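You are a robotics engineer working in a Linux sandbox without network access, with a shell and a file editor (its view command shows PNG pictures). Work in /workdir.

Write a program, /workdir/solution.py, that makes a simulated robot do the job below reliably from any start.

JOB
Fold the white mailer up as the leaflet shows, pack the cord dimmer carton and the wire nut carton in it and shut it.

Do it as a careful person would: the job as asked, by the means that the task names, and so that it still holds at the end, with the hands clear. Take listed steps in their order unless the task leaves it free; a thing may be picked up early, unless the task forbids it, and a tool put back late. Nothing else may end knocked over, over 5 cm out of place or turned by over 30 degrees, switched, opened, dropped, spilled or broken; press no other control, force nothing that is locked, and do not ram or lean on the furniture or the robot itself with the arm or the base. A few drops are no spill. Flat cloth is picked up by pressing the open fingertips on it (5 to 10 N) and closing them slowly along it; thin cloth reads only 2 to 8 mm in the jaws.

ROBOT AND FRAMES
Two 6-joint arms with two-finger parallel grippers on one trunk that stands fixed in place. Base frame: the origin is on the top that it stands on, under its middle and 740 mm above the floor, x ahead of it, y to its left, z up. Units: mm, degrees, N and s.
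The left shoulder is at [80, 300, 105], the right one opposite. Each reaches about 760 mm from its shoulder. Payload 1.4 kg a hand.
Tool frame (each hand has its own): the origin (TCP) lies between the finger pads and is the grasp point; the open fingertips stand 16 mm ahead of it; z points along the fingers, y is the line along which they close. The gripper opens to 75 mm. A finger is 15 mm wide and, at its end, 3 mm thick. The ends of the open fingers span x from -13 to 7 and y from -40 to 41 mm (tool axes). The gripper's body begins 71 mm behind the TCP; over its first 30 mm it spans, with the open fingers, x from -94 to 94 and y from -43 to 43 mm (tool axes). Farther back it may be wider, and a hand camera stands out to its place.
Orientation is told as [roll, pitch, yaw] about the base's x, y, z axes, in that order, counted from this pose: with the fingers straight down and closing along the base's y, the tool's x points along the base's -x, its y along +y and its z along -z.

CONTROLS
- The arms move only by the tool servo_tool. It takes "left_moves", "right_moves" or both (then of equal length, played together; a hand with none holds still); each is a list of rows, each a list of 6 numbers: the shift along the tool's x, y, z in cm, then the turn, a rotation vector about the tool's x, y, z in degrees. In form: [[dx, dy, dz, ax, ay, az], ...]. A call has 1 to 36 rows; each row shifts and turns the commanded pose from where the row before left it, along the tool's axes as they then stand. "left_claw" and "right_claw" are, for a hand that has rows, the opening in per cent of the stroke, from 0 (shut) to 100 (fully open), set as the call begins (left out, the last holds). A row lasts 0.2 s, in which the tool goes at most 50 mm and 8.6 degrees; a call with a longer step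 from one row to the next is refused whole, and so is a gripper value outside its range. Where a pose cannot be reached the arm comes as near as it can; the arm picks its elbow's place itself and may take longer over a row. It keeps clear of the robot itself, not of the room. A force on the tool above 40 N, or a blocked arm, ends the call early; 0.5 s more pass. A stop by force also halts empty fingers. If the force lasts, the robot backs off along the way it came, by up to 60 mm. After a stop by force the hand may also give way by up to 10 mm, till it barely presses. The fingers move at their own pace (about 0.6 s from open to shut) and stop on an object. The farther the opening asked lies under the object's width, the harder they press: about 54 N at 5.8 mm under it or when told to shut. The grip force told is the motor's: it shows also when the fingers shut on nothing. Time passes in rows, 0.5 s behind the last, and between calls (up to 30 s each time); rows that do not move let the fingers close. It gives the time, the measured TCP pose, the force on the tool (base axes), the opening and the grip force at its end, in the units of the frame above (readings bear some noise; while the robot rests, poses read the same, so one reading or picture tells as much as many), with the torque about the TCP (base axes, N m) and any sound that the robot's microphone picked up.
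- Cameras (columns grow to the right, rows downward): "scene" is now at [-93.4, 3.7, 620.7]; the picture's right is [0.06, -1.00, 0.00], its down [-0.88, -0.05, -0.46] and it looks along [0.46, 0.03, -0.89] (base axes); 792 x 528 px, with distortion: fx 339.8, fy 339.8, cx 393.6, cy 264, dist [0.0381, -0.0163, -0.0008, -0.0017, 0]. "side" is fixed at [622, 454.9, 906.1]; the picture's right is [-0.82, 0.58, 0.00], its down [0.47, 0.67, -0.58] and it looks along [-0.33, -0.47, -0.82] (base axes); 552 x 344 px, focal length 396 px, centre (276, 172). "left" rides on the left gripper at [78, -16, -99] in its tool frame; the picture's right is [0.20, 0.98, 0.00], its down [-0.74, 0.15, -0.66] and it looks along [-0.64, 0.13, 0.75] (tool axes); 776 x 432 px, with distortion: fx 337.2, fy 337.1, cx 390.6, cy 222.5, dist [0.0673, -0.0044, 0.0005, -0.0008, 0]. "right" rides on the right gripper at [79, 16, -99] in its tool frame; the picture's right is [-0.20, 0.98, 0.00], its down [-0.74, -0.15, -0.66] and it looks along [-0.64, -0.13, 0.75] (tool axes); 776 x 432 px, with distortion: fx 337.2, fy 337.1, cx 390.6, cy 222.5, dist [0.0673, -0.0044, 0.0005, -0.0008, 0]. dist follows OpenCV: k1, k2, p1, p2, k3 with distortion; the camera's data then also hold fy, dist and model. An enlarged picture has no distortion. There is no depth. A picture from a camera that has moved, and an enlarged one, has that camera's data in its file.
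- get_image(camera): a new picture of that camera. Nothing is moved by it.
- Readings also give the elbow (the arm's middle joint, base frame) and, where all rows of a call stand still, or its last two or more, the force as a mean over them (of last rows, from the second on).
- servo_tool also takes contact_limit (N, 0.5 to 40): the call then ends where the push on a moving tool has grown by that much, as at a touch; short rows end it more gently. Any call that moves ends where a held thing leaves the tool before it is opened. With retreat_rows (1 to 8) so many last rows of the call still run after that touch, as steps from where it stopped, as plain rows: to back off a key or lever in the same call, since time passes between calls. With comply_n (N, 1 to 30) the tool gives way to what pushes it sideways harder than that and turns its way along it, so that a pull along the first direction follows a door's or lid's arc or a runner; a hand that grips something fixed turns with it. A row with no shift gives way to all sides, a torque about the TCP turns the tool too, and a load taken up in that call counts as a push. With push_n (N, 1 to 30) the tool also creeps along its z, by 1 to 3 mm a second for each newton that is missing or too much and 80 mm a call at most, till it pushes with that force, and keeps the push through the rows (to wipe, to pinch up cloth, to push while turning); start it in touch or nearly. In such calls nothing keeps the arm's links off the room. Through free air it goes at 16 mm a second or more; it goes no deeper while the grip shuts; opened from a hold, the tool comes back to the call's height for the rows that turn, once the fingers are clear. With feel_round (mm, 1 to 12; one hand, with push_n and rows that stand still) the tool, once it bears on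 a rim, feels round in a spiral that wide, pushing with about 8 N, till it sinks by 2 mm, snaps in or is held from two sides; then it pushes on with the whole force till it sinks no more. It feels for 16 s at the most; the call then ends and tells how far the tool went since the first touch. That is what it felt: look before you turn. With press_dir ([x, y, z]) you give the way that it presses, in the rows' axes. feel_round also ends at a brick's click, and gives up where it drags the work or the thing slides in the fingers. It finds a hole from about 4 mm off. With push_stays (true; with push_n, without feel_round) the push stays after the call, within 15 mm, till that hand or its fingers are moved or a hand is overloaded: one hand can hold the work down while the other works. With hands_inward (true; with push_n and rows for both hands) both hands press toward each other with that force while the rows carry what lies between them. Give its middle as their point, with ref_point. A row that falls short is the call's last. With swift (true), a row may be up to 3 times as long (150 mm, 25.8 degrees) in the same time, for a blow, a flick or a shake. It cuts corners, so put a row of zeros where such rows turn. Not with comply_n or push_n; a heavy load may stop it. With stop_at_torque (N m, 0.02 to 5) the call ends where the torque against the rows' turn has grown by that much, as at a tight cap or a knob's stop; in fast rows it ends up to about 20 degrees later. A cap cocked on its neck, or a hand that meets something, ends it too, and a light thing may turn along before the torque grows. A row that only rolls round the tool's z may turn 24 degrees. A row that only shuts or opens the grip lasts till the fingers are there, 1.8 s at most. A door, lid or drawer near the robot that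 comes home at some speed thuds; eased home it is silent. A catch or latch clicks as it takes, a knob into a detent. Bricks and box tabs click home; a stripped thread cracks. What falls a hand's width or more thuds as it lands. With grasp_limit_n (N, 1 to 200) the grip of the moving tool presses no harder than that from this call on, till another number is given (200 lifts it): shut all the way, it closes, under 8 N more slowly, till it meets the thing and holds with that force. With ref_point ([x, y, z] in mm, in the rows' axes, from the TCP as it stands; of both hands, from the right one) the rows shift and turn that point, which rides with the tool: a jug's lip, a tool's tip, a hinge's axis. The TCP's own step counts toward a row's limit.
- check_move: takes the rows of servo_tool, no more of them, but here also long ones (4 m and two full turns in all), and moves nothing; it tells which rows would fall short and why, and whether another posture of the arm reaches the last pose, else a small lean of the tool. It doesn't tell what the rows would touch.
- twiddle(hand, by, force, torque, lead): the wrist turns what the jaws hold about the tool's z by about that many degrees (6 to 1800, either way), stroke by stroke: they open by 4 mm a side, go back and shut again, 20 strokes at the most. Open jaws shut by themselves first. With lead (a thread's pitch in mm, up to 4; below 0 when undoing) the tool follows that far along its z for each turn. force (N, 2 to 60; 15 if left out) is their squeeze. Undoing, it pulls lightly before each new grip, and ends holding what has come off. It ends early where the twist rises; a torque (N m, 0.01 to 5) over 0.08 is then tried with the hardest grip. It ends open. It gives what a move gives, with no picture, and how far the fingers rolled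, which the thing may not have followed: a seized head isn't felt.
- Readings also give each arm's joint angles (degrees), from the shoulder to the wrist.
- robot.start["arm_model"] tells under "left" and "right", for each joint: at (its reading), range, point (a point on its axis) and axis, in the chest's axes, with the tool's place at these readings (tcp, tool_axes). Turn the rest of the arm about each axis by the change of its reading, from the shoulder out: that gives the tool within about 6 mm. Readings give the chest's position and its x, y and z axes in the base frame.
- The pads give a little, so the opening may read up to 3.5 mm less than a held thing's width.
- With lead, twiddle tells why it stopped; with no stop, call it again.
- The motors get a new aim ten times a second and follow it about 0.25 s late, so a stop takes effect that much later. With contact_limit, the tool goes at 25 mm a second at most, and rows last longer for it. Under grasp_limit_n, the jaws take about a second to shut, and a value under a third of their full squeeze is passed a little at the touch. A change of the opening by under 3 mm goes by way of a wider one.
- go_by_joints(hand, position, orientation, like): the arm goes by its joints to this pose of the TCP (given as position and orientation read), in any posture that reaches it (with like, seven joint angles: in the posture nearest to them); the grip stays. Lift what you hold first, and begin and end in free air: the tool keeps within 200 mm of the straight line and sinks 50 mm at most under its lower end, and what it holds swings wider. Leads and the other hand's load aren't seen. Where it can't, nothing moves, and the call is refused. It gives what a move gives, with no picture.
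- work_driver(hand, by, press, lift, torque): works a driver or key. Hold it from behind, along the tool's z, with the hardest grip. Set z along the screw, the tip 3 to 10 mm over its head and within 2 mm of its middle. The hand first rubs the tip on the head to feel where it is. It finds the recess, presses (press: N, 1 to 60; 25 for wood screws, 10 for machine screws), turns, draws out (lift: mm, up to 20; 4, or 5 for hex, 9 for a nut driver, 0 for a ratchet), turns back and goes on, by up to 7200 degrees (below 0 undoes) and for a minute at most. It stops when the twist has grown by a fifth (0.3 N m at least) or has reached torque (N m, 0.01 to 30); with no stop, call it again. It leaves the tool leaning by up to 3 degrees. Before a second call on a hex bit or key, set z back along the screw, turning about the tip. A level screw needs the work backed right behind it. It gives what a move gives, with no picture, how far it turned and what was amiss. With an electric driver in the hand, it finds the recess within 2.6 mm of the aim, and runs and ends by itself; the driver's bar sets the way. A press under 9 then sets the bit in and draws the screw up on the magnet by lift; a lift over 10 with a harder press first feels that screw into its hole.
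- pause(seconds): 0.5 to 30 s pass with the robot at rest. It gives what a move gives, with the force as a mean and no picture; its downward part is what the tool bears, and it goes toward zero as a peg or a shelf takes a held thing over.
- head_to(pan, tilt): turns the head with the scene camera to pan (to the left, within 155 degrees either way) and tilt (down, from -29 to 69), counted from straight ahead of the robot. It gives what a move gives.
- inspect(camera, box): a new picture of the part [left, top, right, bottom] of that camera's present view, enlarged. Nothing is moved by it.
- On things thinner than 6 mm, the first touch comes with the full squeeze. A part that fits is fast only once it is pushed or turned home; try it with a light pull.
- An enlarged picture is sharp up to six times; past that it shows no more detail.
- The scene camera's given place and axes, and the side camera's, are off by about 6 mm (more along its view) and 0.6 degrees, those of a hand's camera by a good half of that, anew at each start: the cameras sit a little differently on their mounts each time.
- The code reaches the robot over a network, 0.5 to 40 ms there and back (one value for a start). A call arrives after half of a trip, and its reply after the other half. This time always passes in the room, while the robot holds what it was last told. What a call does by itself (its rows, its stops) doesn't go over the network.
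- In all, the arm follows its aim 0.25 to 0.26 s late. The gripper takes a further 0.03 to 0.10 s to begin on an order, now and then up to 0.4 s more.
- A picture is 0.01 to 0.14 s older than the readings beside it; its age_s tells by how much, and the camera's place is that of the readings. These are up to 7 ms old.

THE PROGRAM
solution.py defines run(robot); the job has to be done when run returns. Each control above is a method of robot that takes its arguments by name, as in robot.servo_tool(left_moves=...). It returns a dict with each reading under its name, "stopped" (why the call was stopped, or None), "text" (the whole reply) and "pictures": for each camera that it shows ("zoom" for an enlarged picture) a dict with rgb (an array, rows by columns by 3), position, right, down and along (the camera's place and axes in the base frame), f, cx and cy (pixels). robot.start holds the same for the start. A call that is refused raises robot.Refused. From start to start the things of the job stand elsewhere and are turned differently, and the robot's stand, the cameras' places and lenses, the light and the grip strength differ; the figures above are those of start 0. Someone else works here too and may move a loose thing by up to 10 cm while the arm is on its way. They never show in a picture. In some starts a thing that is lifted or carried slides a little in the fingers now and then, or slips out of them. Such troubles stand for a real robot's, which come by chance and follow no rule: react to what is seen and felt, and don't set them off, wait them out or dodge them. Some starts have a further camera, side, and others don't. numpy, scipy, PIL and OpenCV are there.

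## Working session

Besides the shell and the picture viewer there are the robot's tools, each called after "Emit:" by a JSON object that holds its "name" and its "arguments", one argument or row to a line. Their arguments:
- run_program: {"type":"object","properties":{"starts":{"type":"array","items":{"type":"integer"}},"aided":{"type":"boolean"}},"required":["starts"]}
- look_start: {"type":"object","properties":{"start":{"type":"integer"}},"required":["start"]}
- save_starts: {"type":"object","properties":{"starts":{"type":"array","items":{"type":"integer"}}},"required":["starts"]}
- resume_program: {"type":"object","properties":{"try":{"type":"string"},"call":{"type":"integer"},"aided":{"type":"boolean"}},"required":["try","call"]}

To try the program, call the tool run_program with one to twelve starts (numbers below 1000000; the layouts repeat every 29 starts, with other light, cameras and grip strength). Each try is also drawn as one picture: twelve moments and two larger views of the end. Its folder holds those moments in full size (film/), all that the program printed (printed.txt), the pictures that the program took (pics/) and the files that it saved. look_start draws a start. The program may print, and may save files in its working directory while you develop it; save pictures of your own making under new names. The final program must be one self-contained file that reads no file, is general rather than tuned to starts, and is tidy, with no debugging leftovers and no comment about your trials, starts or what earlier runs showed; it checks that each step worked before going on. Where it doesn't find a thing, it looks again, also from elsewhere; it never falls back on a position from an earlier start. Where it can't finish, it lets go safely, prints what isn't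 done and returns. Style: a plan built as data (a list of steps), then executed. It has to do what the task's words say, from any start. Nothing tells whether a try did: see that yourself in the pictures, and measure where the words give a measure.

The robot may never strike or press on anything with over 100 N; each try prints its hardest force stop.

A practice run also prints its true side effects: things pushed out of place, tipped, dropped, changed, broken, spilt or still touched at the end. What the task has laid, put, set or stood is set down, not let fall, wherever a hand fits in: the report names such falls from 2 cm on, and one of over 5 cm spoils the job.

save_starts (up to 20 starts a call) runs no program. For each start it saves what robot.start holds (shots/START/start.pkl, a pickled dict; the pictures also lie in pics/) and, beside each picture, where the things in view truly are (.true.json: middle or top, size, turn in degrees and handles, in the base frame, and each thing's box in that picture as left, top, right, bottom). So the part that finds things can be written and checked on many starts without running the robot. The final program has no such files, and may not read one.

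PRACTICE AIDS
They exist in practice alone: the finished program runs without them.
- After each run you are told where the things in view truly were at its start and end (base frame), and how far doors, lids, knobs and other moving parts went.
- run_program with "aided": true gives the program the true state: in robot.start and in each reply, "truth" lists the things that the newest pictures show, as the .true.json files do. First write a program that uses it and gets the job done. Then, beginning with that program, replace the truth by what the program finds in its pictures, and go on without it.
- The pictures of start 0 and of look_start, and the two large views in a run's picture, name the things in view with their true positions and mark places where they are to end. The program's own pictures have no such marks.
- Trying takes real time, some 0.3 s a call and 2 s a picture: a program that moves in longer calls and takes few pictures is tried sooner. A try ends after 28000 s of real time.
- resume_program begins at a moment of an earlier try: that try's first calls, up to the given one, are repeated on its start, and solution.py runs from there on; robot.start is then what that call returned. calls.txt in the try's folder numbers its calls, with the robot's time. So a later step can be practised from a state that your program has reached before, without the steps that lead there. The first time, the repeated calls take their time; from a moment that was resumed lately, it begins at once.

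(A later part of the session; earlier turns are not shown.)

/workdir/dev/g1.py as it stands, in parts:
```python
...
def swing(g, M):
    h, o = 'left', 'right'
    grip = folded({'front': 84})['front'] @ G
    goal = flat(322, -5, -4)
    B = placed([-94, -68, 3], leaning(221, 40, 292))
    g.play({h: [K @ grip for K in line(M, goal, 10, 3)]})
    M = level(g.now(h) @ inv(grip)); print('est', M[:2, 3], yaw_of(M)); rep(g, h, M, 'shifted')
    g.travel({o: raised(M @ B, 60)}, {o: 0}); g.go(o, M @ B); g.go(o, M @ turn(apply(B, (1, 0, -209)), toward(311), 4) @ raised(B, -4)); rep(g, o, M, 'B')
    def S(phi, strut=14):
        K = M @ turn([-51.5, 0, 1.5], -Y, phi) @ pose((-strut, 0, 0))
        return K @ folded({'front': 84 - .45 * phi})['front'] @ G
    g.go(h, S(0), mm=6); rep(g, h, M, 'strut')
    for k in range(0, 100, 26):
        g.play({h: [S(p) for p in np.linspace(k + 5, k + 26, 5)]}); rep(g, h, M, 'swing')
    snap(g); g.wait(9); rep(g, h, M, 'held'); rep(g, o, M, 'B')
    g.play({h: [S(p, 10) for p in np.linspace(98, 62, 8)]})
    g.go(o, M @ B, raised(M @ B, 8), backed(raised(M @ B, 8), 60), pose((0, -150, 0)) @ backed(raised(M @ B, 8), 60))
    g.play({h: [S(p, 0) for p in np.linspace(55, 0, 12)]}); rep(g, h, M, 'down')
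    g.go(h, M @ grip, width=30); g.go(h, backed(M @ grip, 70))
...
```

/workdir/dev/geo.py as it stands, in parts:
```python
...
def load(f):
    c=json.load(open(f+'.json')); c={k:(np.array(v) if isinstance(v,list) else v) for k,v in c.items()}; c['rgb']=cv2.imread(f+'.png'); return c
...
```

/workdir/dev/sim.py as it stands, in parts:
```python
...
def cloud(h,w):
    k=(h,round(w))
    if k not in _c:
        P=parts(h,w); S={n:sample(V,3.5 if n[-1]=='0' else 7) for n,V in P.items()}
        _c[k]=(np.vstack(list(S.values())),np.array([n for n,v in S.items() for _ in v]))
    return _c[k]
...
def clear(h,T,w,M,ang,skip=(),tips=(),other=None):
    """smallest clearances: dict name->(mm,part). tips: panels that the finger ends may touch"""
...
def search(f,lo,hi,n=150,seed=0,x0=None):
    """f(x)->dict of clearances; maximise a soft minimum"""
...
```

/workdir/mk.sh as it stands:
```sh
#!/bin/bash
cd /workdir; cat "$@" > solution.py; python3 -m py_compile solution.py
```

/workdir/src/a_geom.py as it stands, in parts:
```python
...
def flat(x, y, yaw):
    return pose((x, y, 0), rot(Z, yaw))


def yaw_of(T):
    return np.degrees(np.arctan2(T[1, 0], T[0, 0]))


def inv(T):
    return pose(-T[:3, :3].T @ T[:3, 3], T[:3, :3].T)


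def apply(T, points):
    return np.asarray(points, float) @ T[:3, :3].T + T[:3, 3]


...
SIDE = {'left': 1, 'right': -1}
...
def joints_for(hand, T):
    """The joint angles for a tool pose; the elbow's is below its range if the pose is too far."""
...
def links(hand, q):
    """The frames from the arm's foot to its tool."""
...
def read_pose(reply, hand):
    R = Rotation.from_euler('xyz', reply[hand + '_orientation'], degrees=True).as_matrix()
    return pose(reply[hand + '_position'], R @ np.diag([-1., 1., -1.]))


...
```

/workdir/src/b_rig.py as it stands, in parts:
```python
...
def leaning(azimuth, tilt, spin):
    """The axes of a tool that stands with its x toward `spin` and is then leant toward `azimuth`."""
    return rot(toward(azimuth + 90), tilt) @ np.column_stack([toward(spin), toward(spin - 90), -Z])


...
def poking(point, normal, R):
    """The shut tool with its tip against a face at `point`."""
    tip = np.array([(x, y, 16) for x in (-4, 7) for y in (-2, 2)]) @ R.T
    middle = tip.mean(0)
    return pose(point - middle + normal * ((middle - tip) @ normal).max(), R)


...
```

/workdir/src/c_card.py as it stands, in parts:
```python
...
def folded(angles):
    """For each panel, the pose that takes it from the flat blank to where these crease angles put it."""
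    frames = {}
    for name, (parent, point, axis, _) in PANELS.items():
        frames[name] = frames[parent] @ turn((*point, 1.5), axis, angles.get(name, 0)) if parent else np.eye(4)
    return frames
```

```bash
cd /workdir && sed -i 's/toward(311), 4)/toward(311), -4.5)/' dev/g1.py && ./mk.sh src/a_geom.py src/b_rig.py src/c_card.py dev/d.py dev/g1.py
```

```text
(no output)
```

Emit:
{"name": "resume_program", "arguments": {
  "try": "030_start1",
  "call": 41,
  "aided": true
}}

```text
start 1: the program crashed; ended at 80 s after 10 calls; force stops 0; side effects: pm box front is still touched; pm box back is still touched; picture: runs/033_start1/film.png
truly, at the start (base frame, mm): white mailer middle [296.0, 7.0, 2.0], turned 95.0 degrees; cord dimmer carton middle [250.0, 429.0, 9.0], turned 46.0 degrees; white mailer inside top [292.0, 7.0, 3.0], turned 95.0 degrees; wire nut carton middle [250.0, -322.0, 9.0], turned -56.0 degrees; white mailer left inner wall middle [314.0, -181.0, 2.0], turned to -0.0 degrees (shut 90.0, open 0.0); white mailer left wall top middle [311.0, -147.0, 2.0], turned to -0.0 degrees (shut 90.0, open 0.0); yellow t-shirt middle [50.0, 578.0, 35.0], its own corners (two of the hem, then the upper outer ends) [[77.0, 536.0, 1.0], [40.0, 576.0, 1.0], [77.0, 691.0, 1.0], [86.0, 608.0, 1.0]], the middle of its top edge [71.0, 610.0, 58.0], 16% lying open; white mailer left front ear middle [388.0, -92.0, 2.0], turned to -0.0 degrees (shut 90.0, open 0.0); white mailer left outer wall middle [308.0, -112.0, 2.0], turned to -0.0 degrees (shut 90.0, open 0.0); white mailer left back ear middle [225.0, -108.0, 2.0], turned to 0.0 degrees (shut 90.0, open 0.0); white mailer right inner wall middle [278.0, 195.0, 2.0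], turned to -0.0 degrees (shut 90.0, open 0.0); white mailer front wall middle [378.0, 15.0, 2.0], turned to 0.0 degrees (shut 90.0, open 0.0); white mailer left lid wing middle [142.0, -108.0, 2.0], turned to 0.0 degrees (shut 90.0, open 0.0); white mailer right wall top middle [281.0, 161.0, 2.0], turned to -0.0 degrees (shut 90.0, open 0.0); white mailer back wall middle [213.0, -1.0, 2.0], turned to -0.0 degrees (shut 90.0, open 0.0); white mailer right outer wall middle [285.0, 127.0, 2.0], turned to -0.0 degrees (shut 90.0, open 0.0)
truly, at the end (base frame, mm): white mailer middle [260.0, 0.0, 53.0], turned 91.0 degrees; cord dimmer carton middle [250.0, 429.0, 9.0], turned 46.0 degrees; white mailer inside top [258.0, 0.0, 49.0], turned 91.0 degrees; wire nut carton middle [250.0, -322.0, 9.0], turned -56.0 degrees; white mailer left back ear middle [228.0, -108.0, 2.0], turned to 1.9 degrees (shut 90.0, open 0.0); white mailer right front ear middle [237.0, 107.0, 121.0], turned to -1.1 degrees (shut 90.0, open 0.0); white mailer left lid wing middle [145.0, -102.0, 3.0], turned to 1.4 degrees (shut 90.0, open 0.0); white mailer front wall middle [238.0, 0.0, 121.0], turned to 60.6 degrees (shut 90.0, open 0.0); white mailer left outer wall middle [261.0, -120.0, 53.0], turned to 2.0 degrees (shut 90.0, open 0.0); white mailer back wall middle [225.0, -1.0, 1.0], turned to 85.9 degrees (shut 90.0, open 0.0); white mailer left wall top middle [260.0, -155.0, 53.0], turned to 0.3 degrees (shut 90.0, open 0.0); white mailer lid middle [143.0, -2.0, 2.0], turned to 0.6 degrees (shut 90.0, open 0.0); white mailer right outer wall middle [258.0, 120.0, 53.0], turned to 0.3 degrees (shut 90.0, open 0.0); white mailer left front ear middle [241.0, -108.0, 121.0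], turned to -1.1 degrees (shut 90.0, open 0.0); white mailer right wall top middle [257.0, 155.0, 53.0], turned to 0.5 degrees (shut 90.0, open 0.0); white mailer left inner wall middle [260.0, -189.0, 53.0], turned to -0.0 degrees (shut 90.0, open 0.0)
truly, parts that move: white mailer left inner wall turns from 90 (shut) to 0 (open) degrees: -0 at the start, -0 to -0 on the way, -0 at the end; white mailer left wall top turns from 90 (shut) to 0 (open) degrees: -0 at the start, -0 to 0.3 on the way, 0.3 at the end; white mailer left front ear turns from 90 (shut) to 0 (open) degrees: -0 at the start, -1.1 to -0 on the way, -1.1 at the end; white mailer left outer wall turns from 90 (shut) to 0 (open) degrees: -0 at the start, -0 to 2.1 on the way, 2 at the end; white mailer left back ear turns from 90 (shut) to 0 (open) degrees: 0 at the start, 0 to 1.9 on the way, 1.9 at the end; white mailer right inner wall turns from 90 (shut) to 0 (open) degrees: -0 at the start, -0 to -0 on the way, -0 at the end; white mailer front wall turns from 90 (shut) to 0 (open) degrees: 0 at the start, 0 to 86.5 on the way, 60.6 at the end; white mailer left lid wing turns from 90 (shut) to 0 (open) degrees: 0 at the start, -0.2 to 1.6 on the way, 1.4 at the end
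restored /workdir/runs/030_start1/aims.pkl 62.7
est [315.2 -10.3] -3.1401825069016684
shifted t66.6 l [56.2 66.8 40.5] lag [-6.4 -4.1  4.2] [-1.2  1.7  0.9] F [-3.1  0.7  3.9] w 2.6 56.8  M ([313.0, -8.0, 2.0], 87.0, 0) rifrea=-1.1 frwa=81.8
B t72.2 r [-93.8 -67.1   0.8] lag [11.  10.2 12.6] [ 2.3 -3.6 -0.2] F [-7.1 -4.  18.4] w 0.0 41.5  M ([313.0, -8.0, 2.0], 87.0, 0) rifrea=-1.1 frwa=81.8
strut t73.5 l [49.9 64.  40.9] lag [ 8.8 -2.   4.6] [-0.7 -2.1 -0.4] F [2.7 5.3 9.9] w 2.6 57.2  M ([313.0, -8.0, 2.0], 87.0, 0) rifrea=-1.1 frwa=86.5
swing t75.0 l [32.3 67.3 75.5] lag [8.8 1.3 0.4] [ 0.7 -1.5  1.1] F [2.7 1.2 0. ] w 2.6 57.6  M ([309.0, -4.0, 19.0], 89.0, 17) lebaea=1.9 rifrea=-1.1 leliwi=1.6 frwa=83.4 bawa=16.3 leouwa=2.1
swing t76.5 l [ -0.3  68.4 107.3] lag [9.8 2.4 3.3] [ 0.3 -2.1  1.5] F [ 2.8 -0.4 -1.1] w 2.6 57.1  M ([297.0, -3.0, 37.0], 90.0, 40) lebaea=1.9 rifrea=-1.1 leliwi=1.4 frwa=75.1 bawa=39.8 leouwa=2.1 lefrea=-1.1
swing t78.1 l [-44.8  69.6 124. ] lag [9.2 3.6 7.4] [-0.4 -2.4  2.3] F [3.1 0.9 1.6] w 2.6 57.3  M ([280.0, 0.0, 48.0], 91.0, 64) lebaea=1.9 rifrea=-1.1 leliwi=1.4 frwa=66.8 bawa=63.4 leouwa=2.1 lefrea=-1.1
swing t79.6 l [-92.   67.1 124.4] lag [ 8.3  1.1 14.6] [-1.2 -3.3  2. ] F [ 2.1 -3.4  3.7] w 2.6 57.0  M ([260.0, 0.0, 53.0], 91.0, 86) lebaea=1.9 rifrea=-1.1 leliwi=1.4 frwa=60.6 leouwa=2.0 bawa=85.9 lefrea=-1.1
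Traceback (most recent call last):
  File "solution.py", line 450, in run
    swing(g, M); M = tlook(g); snap(g)
    ~~~~~^^^^^^
  File "solution.py", line 442, in swing
    snap(g); g.wait(9); rep(g, h, M, 'held'); rep(g, o, M, 'B')
    ~~~~^^^
  File "solution.py", line 382, in snap
    zoomat(g, P, size)
    ~~~~~~^^^^^^^^^^^^
  File "solution.py", line 344, in zoomat
    c = g.robot.start['pictures'][cam] if not hasattr(g, 'lastcam') else g.lastcam
        ~~~~~~~~~~~~~~~~~~~~~~~~~^^^^^
KeyError: 'scene'
```

```bash
cd /workdir && python3 - <<'E'
s=open('dev/d.py').read()
s=s.replace("c = g.robot.start['pictures'][cam] if not hasattr(g, 'lastcam') else g.lastcam","c = g.lastcam = getattr(g, 'lastcam', None) or g.robot.get_image(camera=cam)['pictures'][cam]")
open('dev/d.py','w').write(s)
E
cat > /tmp/t6.py <<'E'
exec(open('/workdir/dev/sim.py').read())
import pickle
L=pickle.load(open('runs/033_start1/log.pkl','rb'))
def jac(h,q):
    F=links(h,q); s=SIDE[h]; p=F[-1][:3,3]; ax=[-s*Z,Y,Y,Y,-s*X,-s*Z]
    return np.array([np.r_[np.cross(f[:3,:3]@a,p-f[:3,3])/1000,f[:3,:3]@a] for f,a in zip(F,ax)])
for aim,r in L:
    for h in SIDE:
        q=joints_for(h,read_pose(r,h)); dq=q-joints_for(h,aim[h]); tau=jac(h,q)@np.r_[r[h+'_ft_force'],r[h+'_moment']]
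        if abs(dq).max()>1.5: print(h[0],np.round(dq,2).tolist(),np.round(tau,2).tolist(),np.round(tau/np.radians(dq)))
E
python3 /tmp/t6.py
cat > /tmp/t2.py <<'E'
exec(open('/workdir/dev/sim.py').read())
for M,h in ((flat(320,-8,-3),'left'),(flat(320,-60,-10),'left'),(flat(320,-100,10),'left'),(flat(320,-60,-40),'left'),(flat(300,-60,-80),'left')):
  s=SIDE[h]; o='left' if h=='right' else 'right'; print(M[:2,3],yaw_of(M),h)
  for a in (52,):
    ang={'front':83,'back':a}; F=folded(ang)['back']
    def f(x):
        T=M@poking(apply(F,[-51.5-40,s*72,0]),-F[:3,2],leaning(s*x[0],x[1],s*x[2]))
        c=clear(h,T,0,M,ang,skip=('back',h+' back ear')); P=apply(inv(M@F)@T,cloud(h,0)[0]); P=P[(abs(P[:,1])<134)&(P[:,0]>-120)]; c['behind']=(-P[:,2].max()*3+20,''); return c
    print(a,end=' '); search(f,[120,40,-30],[200,80,130],200);  search(f,[120,40,130],[200,80,300],200)
E
python3 /tmp/t2.py
```

```text
l [0.11, -0.39, 0.02, 0.66, -1.7, 1.45] [0.44, -1.33, -0.14, 0.66, -0.57, 0.19] [ 241.  194. -497.   57.   19.    8.]
l [0.03, -0.41, 0.04, 0.64, -1.8, 1.38] [0.21, -1.7, -0.73, 0.44, -0.28, 0.18] [  395.   236. -1058.    40.     9.     8.]
l [0.03, -0.41, 0.04, 0.64, -1.8, 1.38] [0.78, -1.87, -1.14, 0.2, -0.59, 0.2] [ 1489.   261. -1648.    17.    19.     8.]
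l [0.06, -0.35, -0.07, 0.73, -1.71, 1.39] [0.48, -1.87, -0.98, 0.29, -0.55, 0.22] [462. 302. 852.  23.  18.   9.]
r [-0.2, -0.32, -0.49, -2.65, 2.85, -1.79] [1.18, -3.86, -3.85, -0.7, 0.83, -0.25] [-338.  697.  449.   15.   17.    8.]
r [-0.17, -0.33, -0.42, -2.76, 2.95, -1.79] [1.07, -3.73, -3.93, -0.82, 0.83, -0.28] [-356.  640.  537.   17.   16.    9.]
l [-0.08, 0.49, -0.47, -1.02, 1.76, 0.41] [-1.1, -0.05, -0.49, -0.41, 0.58, -0.05] [819.  -6.  59.  23.  19.  -7.]
r [-0.17, -0.34, -0.38, -3.03, 2.89, -1.83] [0.94, -3.68, -3.79, -0.78, 0.89, -0.33] [-323.  626.  570.   15.   18.   10.]
l [-0.33, 0.15, -0.09, -1.39, 2.01, -0.03] [-0.77, 0.3, -0.26, -0.46, 0.41, 0.07] [ 135.  111.  174.   19.   12. -134.]
r [-0.13, -0.28, -0.29, -3.29, 2.95, -1.79] [1.25, -3.51, -3.66, -0.75, 0.7, -0.28] [-569.  720.  711.   13.   14.    9.]
l [-0.32, -0.22, -0.11, -1.19, 2.69, 0.05] [-1.02, -0.65, -1.05, -0.63, 0.65, -0.04] [181. 168. 532.  30.  14. -40.]
r [-0.1, -0.25, -0.28, -3.52, 2.96, -1.73] [1.28, -3.41, -3.67, -0.84, 0.57, -0.24] [-727.  767.  743.   14.   11.    8.]
l [-0.04, -0.28, -0.57, -1.57, 3.5, -1.26] [-0.32, -0.57, -1.91, -0.82, 0.6, -0.25] [485. 117. 192.  30.  10.  11.]
r [-0.18, -0.34, -0.23, -3.63, 2.82, -1.85] [1.23, -3.49, -3.69, -0.83, 0.61, -0.27] [-395.  594.  923.   13.   12.    8.]
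[320.  -8.] -3.0000000000000004 left
52 [160.4  73.3  72.1] left wing:8/body lid:10/f+0 joints:10 table:11/body mast:15
[178.4  80.  240.4] left wing:3/body table:4/body joints:6 lid:7/f-0 behind:20
[320. -60.] -10.0 left
52 [156.8  75.3  69.5] table:8/body left wing:10/body joints:10 lid:10/f+0 mast:18
[177.3  76.8 260.6] joints:6 table:6/body lid:10/f-0 left wing:11/body behind:20
[ 320. -100.] 10.0 left
52 [176.8  60.2  70.2] lid:-1/body left wing:5/f+0 flap:9/body table:9/body behind:20
[185.5  65.6 130. ] lid:-1/f+0 flap:1/body mast:1 left wing:2/body table:6/cam
[320. -60.] -40.0 left
52 [145.5  75.1  58.9] joints:2 left wing:4/body table:8/body lid:10/f+0 behind:20
[154.4  76.7 240.4] left wing:3/body table:6/body lid:11/f-0 joints:11 behind:20
[300. -60.] -80.0 left
52 [157.   46.7 -13.6] left wing:3/f-1 lid:3/f+0 table:6/f-2 joints:11 flap:20/body
[191.6  73.6 281. ] lid:10/f-0 left wing:11/f-0 table:11/body behind:20 joints:27
```

```bash
cd /workdir && ls && wc -l src/*.py dev/*.py && cat mk.sh
```

```text
__pycache__
dev
mk.sh
pics
runs
shots
show.py
solution.py
src
start0
state
  142 src/a_geom.py
  141 src/b_rig.py
   40 src/c_card.py
   63 dev/d.py
   30 dev/e1.py
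   16 dev/e2.py
   46 dev/e3.py
   30 dev/e4.py
   29 dev/e5.py
   21 dev/e6.py
   37 dev/e7.py
   17 dev/f1.py
   11 dev/f2.py
   18 dev/f3.py
   64 dev/g1.py
   37 dev/geo.py
   19 dev/hl.py
   33 dev/kin.py
   63 dev/lib0.py
   19 dev/mkcal.py
    9 dev/ov.py
  116 dev/sim.py
   26 dev/tc.py
   40 dev/tc2.py
   30 dev/tc3.py
   15 dev/tg.py
   19 dev/tk.py
   52 dev/vis0.py
 1183 total
#!/bin/bash
cd /workdir; cat "$@" > solution.py; python3 -m py_compile solution.py
```

```bash
cd /workdir && cat src/a_geom.py src/b_rig.py src/c_card.py
```

```text
import cv2
import numpy as np
from scipy.ndimage import map_coordinates
from scipy.optimize import least_squares
from scipy.spatial.transform import Rotation

# ---------------------------------------------------------------- poses

X, Y, Z = np.eye(3)


def unit(v):
    v = np.asarray(v, float)
    return v / np.linalg.norm(v)


def pose(p=(0, 0, 0), R=np.eye(3)):
    T = np.eye(4)
    T[:3, :3], T[:3, 3] = R, p
    return T


def rot(axis, degrees):
    return cv2.Rodrigues(unit(axis) * np.radians(degrees))[0]


def turn(point, axis, degrees):
    """The turn about a line."""
    R = rot(axis, degrees)
    return pose(np.asarray(point, float) - R @ point, R)


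def twist(x):
    return pose(x[:3], cv2.Rodrigues(np.radians(x[3:6]))[0])


def untwist(T):
    return np.r_[T[:3, 3], np.degrees(Rotation.from_matrix(T[:3, :3]).as_rotvec())]


def flat(x, y, yaw):
    return pose((x, y, 0), rot(Z, yaw))


def yaw_of(T):
    return np.degrees(np.arctan2(T[1, 0], T[0, 0]))


def inv(T):
    return pose(-T[:3, :3].T @ T[:3, 3], T[:3, :3].T)


def apply(T, points):
    return np.asarray(points, float) @ T[:3, :3].T + T[:3, 3]


def gap(A, B):
    """Millimetres and degrees between two poses."""
    d = untwist(inv(A) @ B)
    return np.linalg.norm(d[:3]), np.linalg.norm(d[3:])


def line(A, B, mm=30, deg=7):
    """Poses from A (left out) to B, at most mm and deg apart."""
    d, a = gap(A, B)
    n = max(1, int(np.ceil(max(d / mm, a / deg))))
    step = untwist(inv(A) @ B)
    return [A @ twist(step * (i + 1) / n) for i in range(n)]


def raised(T, dz):
    return pose((0, 0, dz)) @ T


# ---------------------------------------------------------------- arm kinematics

SIDE = {'left': 1, 'right': -1}
LOW = np.array([-148, -88, 2, -88, 2, -118.])
HIGH = np.array([173, 118, 175, 88, 178, 118.])
UPPER, FORE, FORE_BEND, WRIST, HAND_Z, HAND_X = 264.0, 252.25, 13.76, 74.0, 166.3, 44.0


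def joints_for(hand, T):
    """The joint angles for a tool pose; the elbow's is below its range if the pose is too far."""
    s, R = SIDE[hand], T[:3, :3]
    wrist = T[:3, 3] - HAND_Z * R[:, 2] - HAND_X * R[:, 0] - [60, 300 * s, 105]
    swing = np.arctan2(wrist[1], wrist[0])
    out = np.array([np.cos(swing), np.sin(swing), 0])
    across = np.array([-out[1], out[0], 0])
    pitch = (np.arctan2(R[:, 2] @ out, R[2, 2]) + np.pi / 4) % (2 * np.pi) - np.pi / 4
    r, z = wrist @ out - 20 - WRIST * np.sin(pitch), wrist[2] - WRIST * np.cos(pitch)
    c = (r * r + z * z - UPPER ** 2 - FORE ** 2) / (2 * UPPER * FORE)
    bend = np.arccos(np.clip(c, -1, 1))
    shoulder = np.arctan2(r, z) - np.arctan2(FORE * np.sin(bend), UPPER + FORE * np.cos(bend))
    elbow = bend + np.radians(FORE_BEND)
    back = np.sin(pitch) * Z - np.cos(pitch) * out
    roll = np.arctan2(R[:, 1] @ back, -R[:, 0] @ back)
    tilt = np.pi / 2 + s * np.arcsin(np.clip(R[:, 2] @ across, -1, 1))
    q = np.degrees([-s * swing, shoulder, elbow, pitch - shoulder - elbow, tilt, -s * roll])
    if abs(c) > 1:
        q[2] = -100
    return q


def links(hand, q):
    """The frames from the arm's foot to its tool."""
    s = SIDE[hand]
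    frames = [pose((60, 300 * s, 105), rot(Z, -s * q[0]))]
    for p, axis, angle in (((20, 0, 0), Y, q[1]), ((0, 0, UPPER), Y, q[2] - FORE_BEND),
                           ((0, 0, FORE), Y, q[3] + FORE_BEND), ((0, 0, WRIST), X, -s * (q[4] - 90)),
                           ((0, 0, 0), Z, -s * q[5]), ((HAND_X, 0, HAND_Z), Z, 0)):
        frames.append(frames[-1] @ pose(p, rot(axis, angle)))
    return frames


def read_pose(reply, hand):
    R = Rotation.from_euler('xyz', reply[hand + '_orientation'], degrees=True).as_matrix()
    return pose(reply[hand + '_position'], R @ np.diag([-1., 1., -1.]))


class Arm:
    """One arm, with what its readings are off by: in the joints, at the foot and at the camera."""

    def __init__(self, hand):
        self.hand = hand
        self.errors = np.zeros((3, 6))

    def joints(self, T):
        return joints_for(self.hand, inv(twist(self.errors[1])) @ T) - self.errors[0]

    def at(self, q):
        return twist(self.errors[1]) @ links(self.hand, q + self.errors[0])[-1]

    def margin(self, T):
        q = self.joints(T)
        return min((q - LOW).min(), (HIGH - q).min())

    def true(self, reading):
        return self.at(joints_for(self.hand, reading))

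    def reading(self, T):
        return links(self.hand, self.joints(T))[-1]


# ---------------------------------------------------------------- driving the arms

TIP = (1, 0, 16)


class Trouble(Exception):
    """A step did not go as it should."""


class Rig:
    """The robot, commanded in true poses."""

    def __init__(self, robot):
        self.robot, self.reply = robot, robot.start
        self.arm = {h: Arm(h) for h in SIDE}
        self.aim = {h: read_pose(self.reply, h) for h in SIDE}

    def now(self, hand):
        return self.arm[hand].true(read_pose(self.reply, hand))

    def goal(self, hand):
        return self.arm[hand].true(self.aim[hand])

    def width(self, hand):
        return self.reply[hand + '_width']

    def play(self, paths, widths=None, **options):
        """Runs one list of poses for each hand; tells whether all were run."""
        rows = {}
        for hand, path in paths.items():
            if min(self.arm[hand].margin(T) for T in path) < 0:
                raise Trouble('a pose is out of the %s arm\'s reach' % hand)
            rows[hand] = [self.arm[hand].reading(T) for T in path]
        count = max(len(r) for r in rows.values())
        for first in range(0, count, 36):
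            call = dict(options)
            for hand, aims in rows.items():
                call[hand + '_moves'] = []
                for k in range(first, min(first + 36, count)):
                    aim = aims[min(k, len(aims) - 1)]
                    step = untwist(inv(self.aim[hand]) @ aim) * [.1, .1, .1, 1, 1, 1]
                    call[hand + '_moves'].append([float(v) for v in step])
                    self.aim[hand] = aim
                if widths and hand in widths:
                    call[hand + '_claw'] = float(np.clip(widths[hand] / 0.75, 0, 100))
            self.reply = self.robot.servo_tool(**call)
            short = 'out of reach' in self.reply['text']
            if self.reply['stopped'] or short:
                for hand in rows:
                    self.aim[hand] = read_pose(self.reply, hand)
                if short:
                    raise Trouble('an arm fell short of its pose')
                return False
        return True

    def go(self, hand, *poses, width=None, mm=30, deg=7, **options):
        """Moves one hand straight through the poses."""
        path = [self.goal(hand)]
        for T in poses:
            path += line(path[-1], T, mm, deg)
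        return self.play({hand: path[1:]}, None if width is None else {hand: width}, **options)

    def grip(self, hand, width, force=200, rows=3):
        self.play({hand: [self.goal(hand)] * rows}, {hand: width}, grasp_limit_n=force)

    def go_both(self, targets, widths=None, mm=30, deg=7):
        """Moves the hands straight to their poses, at the same time."""
        return self.play({h: line(self.goal(h), T, mm, deg) for h, T in targets.items()}, widths)

    def travel(self, targets, widths=None):
        """Moves the hands through free air, joint by joint."""
        paths = {}
        for hand, T in targets.items():
            arm = self.arm[hand]
            a, b = arm.joints(self.goal(hand)), arm.joints(T)
            for n in range(1, 200):
                paths[hand] = [arm.at(a + (b - a) * k / n) for k in range(n + 1)]
                if all(np.less(gap(A, B), (42, 8)).all() for A, B in zip(paths[hand], paths[hand][1:])):
                    break
            del paths[hand][0]
        return self.play(paths, widths)

    def steer(self, paths, axes=(1, 1, 1), rows=4, rounds=3, most=30):
        """Follows the paths against a load: along `axes`, what the tips trail by is added to the aim."""
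        lead = {h: np.zeros(3) for h in paths}
        count = max(len(p) for p in paths.values())
        for first in range(0, count + rounds * rows, rows):
            parts = {h: p[first:first + rows] or p[-1:] for h, p in paths.items()}
            self.play({h: [pose(lead[h]) @ T for T in part] for h, part in parts.items()})
            trail = {h: (apply(part[-1], TIP) - apply(self.now(h), TIP)) * axes for h, part in parts.items()}
            worst = max(np.linalg.norm(t) for t in trail.values())
            if first + rows >= count and worst < 1.2:
                break
            for hand in paths:
                lead[hand] += trail[hand]
                lead[hand] *= min(1, most / (np.linalg.norm(lead[hand]) + 1e-9))
        return worst

    def wait(self, seconds):
        self.reply = self.robot.pause(seconds=seconds)


def tool(point, side, lean=(0, 0), at=TIP):
    """The tool pose that has its point `at` on `point`, its x toward `side`, and leans toward x and y."""
    z = -unit([np.tan(np.radians(lean[0])), np.tan(np.radians(lean[1])), 1])
    x = unit(np.asarray(side, float) - z * (z @ side))
    R = np.column_stack([x, np.cross(z, x), z])
    return pose(np.asarray(point, float) - R @ at, R)


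def toward(azimuth):
    return np.array([np.cos(np.radians(azimuth)), np.sin(np.radians(azimuth)), 0])


def leaning(azimuth, tilt, spin):
    """The axes of a tool that stands with its x toward `spin` and is then leant toward `azimuth`."""
    return rot(toward(azimuth + 90), tilt) @ np.column_stack([toward(spin), toward(spin - 90), -Z])


def placed(point, R, at=TIP):
    return pose(np.asarray(point, float) - R @ at, R)


def pointing(point, back, side):
    """The tool with its tip on `point`, its wrist toward `back` and its x toward `side`."""
    z = -unit(back)
    x = unit(np.asarray(side, float) - z * (z @ side))
    return placed(point, np.column_stack([x, np.cross(z, x), z]))


def poking(point, normal, R):
    """The shut tool with its tip against a face at `point`."""
    tip = np.array([(x, y, 16) for x in (-4, 7) for y in (-2, 2)]) @ R.T
    middle = tip.mean(0)
    return pose(point - middle + normal * ((middle - tip) @ normal).max(), R)


def backed(T, mm):
    return T @ pose((0, 0, -mm))


# ---------------------------------------------------------------- the mailer
# Its frame lies under the middle of its floor, x toward the front wall. Outlines are those of the flat blank.

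def both_halves(half):
    return half + [(x, -y) for x, y in reversed(half)]


def mailer_panels():
    """For each panel: its parent, a point on its crease, the crease's axis and its outline."""
    panels = {
        'floor': (None, None, None, both_halves([(51.5, 88.3), (-51.5, 88.3)])),
        'front': ('floor', (51.5, 0), -Y, both_halves([(114.6, 86.5), (51.5, 86.5)])),
        'back': ('floor', (-51.5, 0), Y, both_halves([(-51.5, 86.5), (-114.5, 86.5)])),
        'lid': ('back', (-114.5, 0), Y, both_halves([(-114.5, 78.5), (-213.6, 78.5)])),
        'flap': ('lid', (-213.6, 0), Y, both_halves([(-213.6, 72.7), (-252, 72.7), (-266, 66.8), (-271.9, 53)]))}
    ear = [(112.8, 85), (111.3, 108.3), (97, 132.7), (54.5, 132.7), (54.5, 85)]
    for hand, s in SIDE.items():
        for name, parent, y, outline in (
                ('front ear', 'front', 85, ear),
                ('back ear', 'back', 85, [(-x, y) for x, y in reversed(ear)]),
                ('outer', 'floor', 88.3, [(53.4, 88.3), (53.4, 151.3), (-53.4, 151.3), (-53.4, 88.3)]),
                ('top', hand + ' outer', 151.3, [(49.4, 151.3), (49.4, 158), (-49.4, 158), (-49.4, 151.3)]),
                ('inner', hand + ' top', 158, [(49.4, 158), (46.3, 219.65), (-46.3, 219.65), (-49.4, 158)]),
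                ('wing', 'lid', 77, [(-117, 77), (-122, 94), (-131, 108), (-144, 121), (-160, 131.1), (-189.2, 131.1),
                                     (-208.5, 77)])):
            panels[hand + ' ' + name] = (parent, (0, s * y), s * X, [(a, s * b) for a, b in outline[::s]])
    return panels


PANELS = mailer_panels()


def folded(angles):
    """For each panel, the pose that takes it from the flat blank to where these crease angles put it."""
    frames = {}
    for name, (parent, point, axis, _) in PANELS.items():
        frames[name] = frames[parent] @ turn((*point, 1.5), axis, angles.get(name, 0)) if parent else np.eye(4)
    return frames
```

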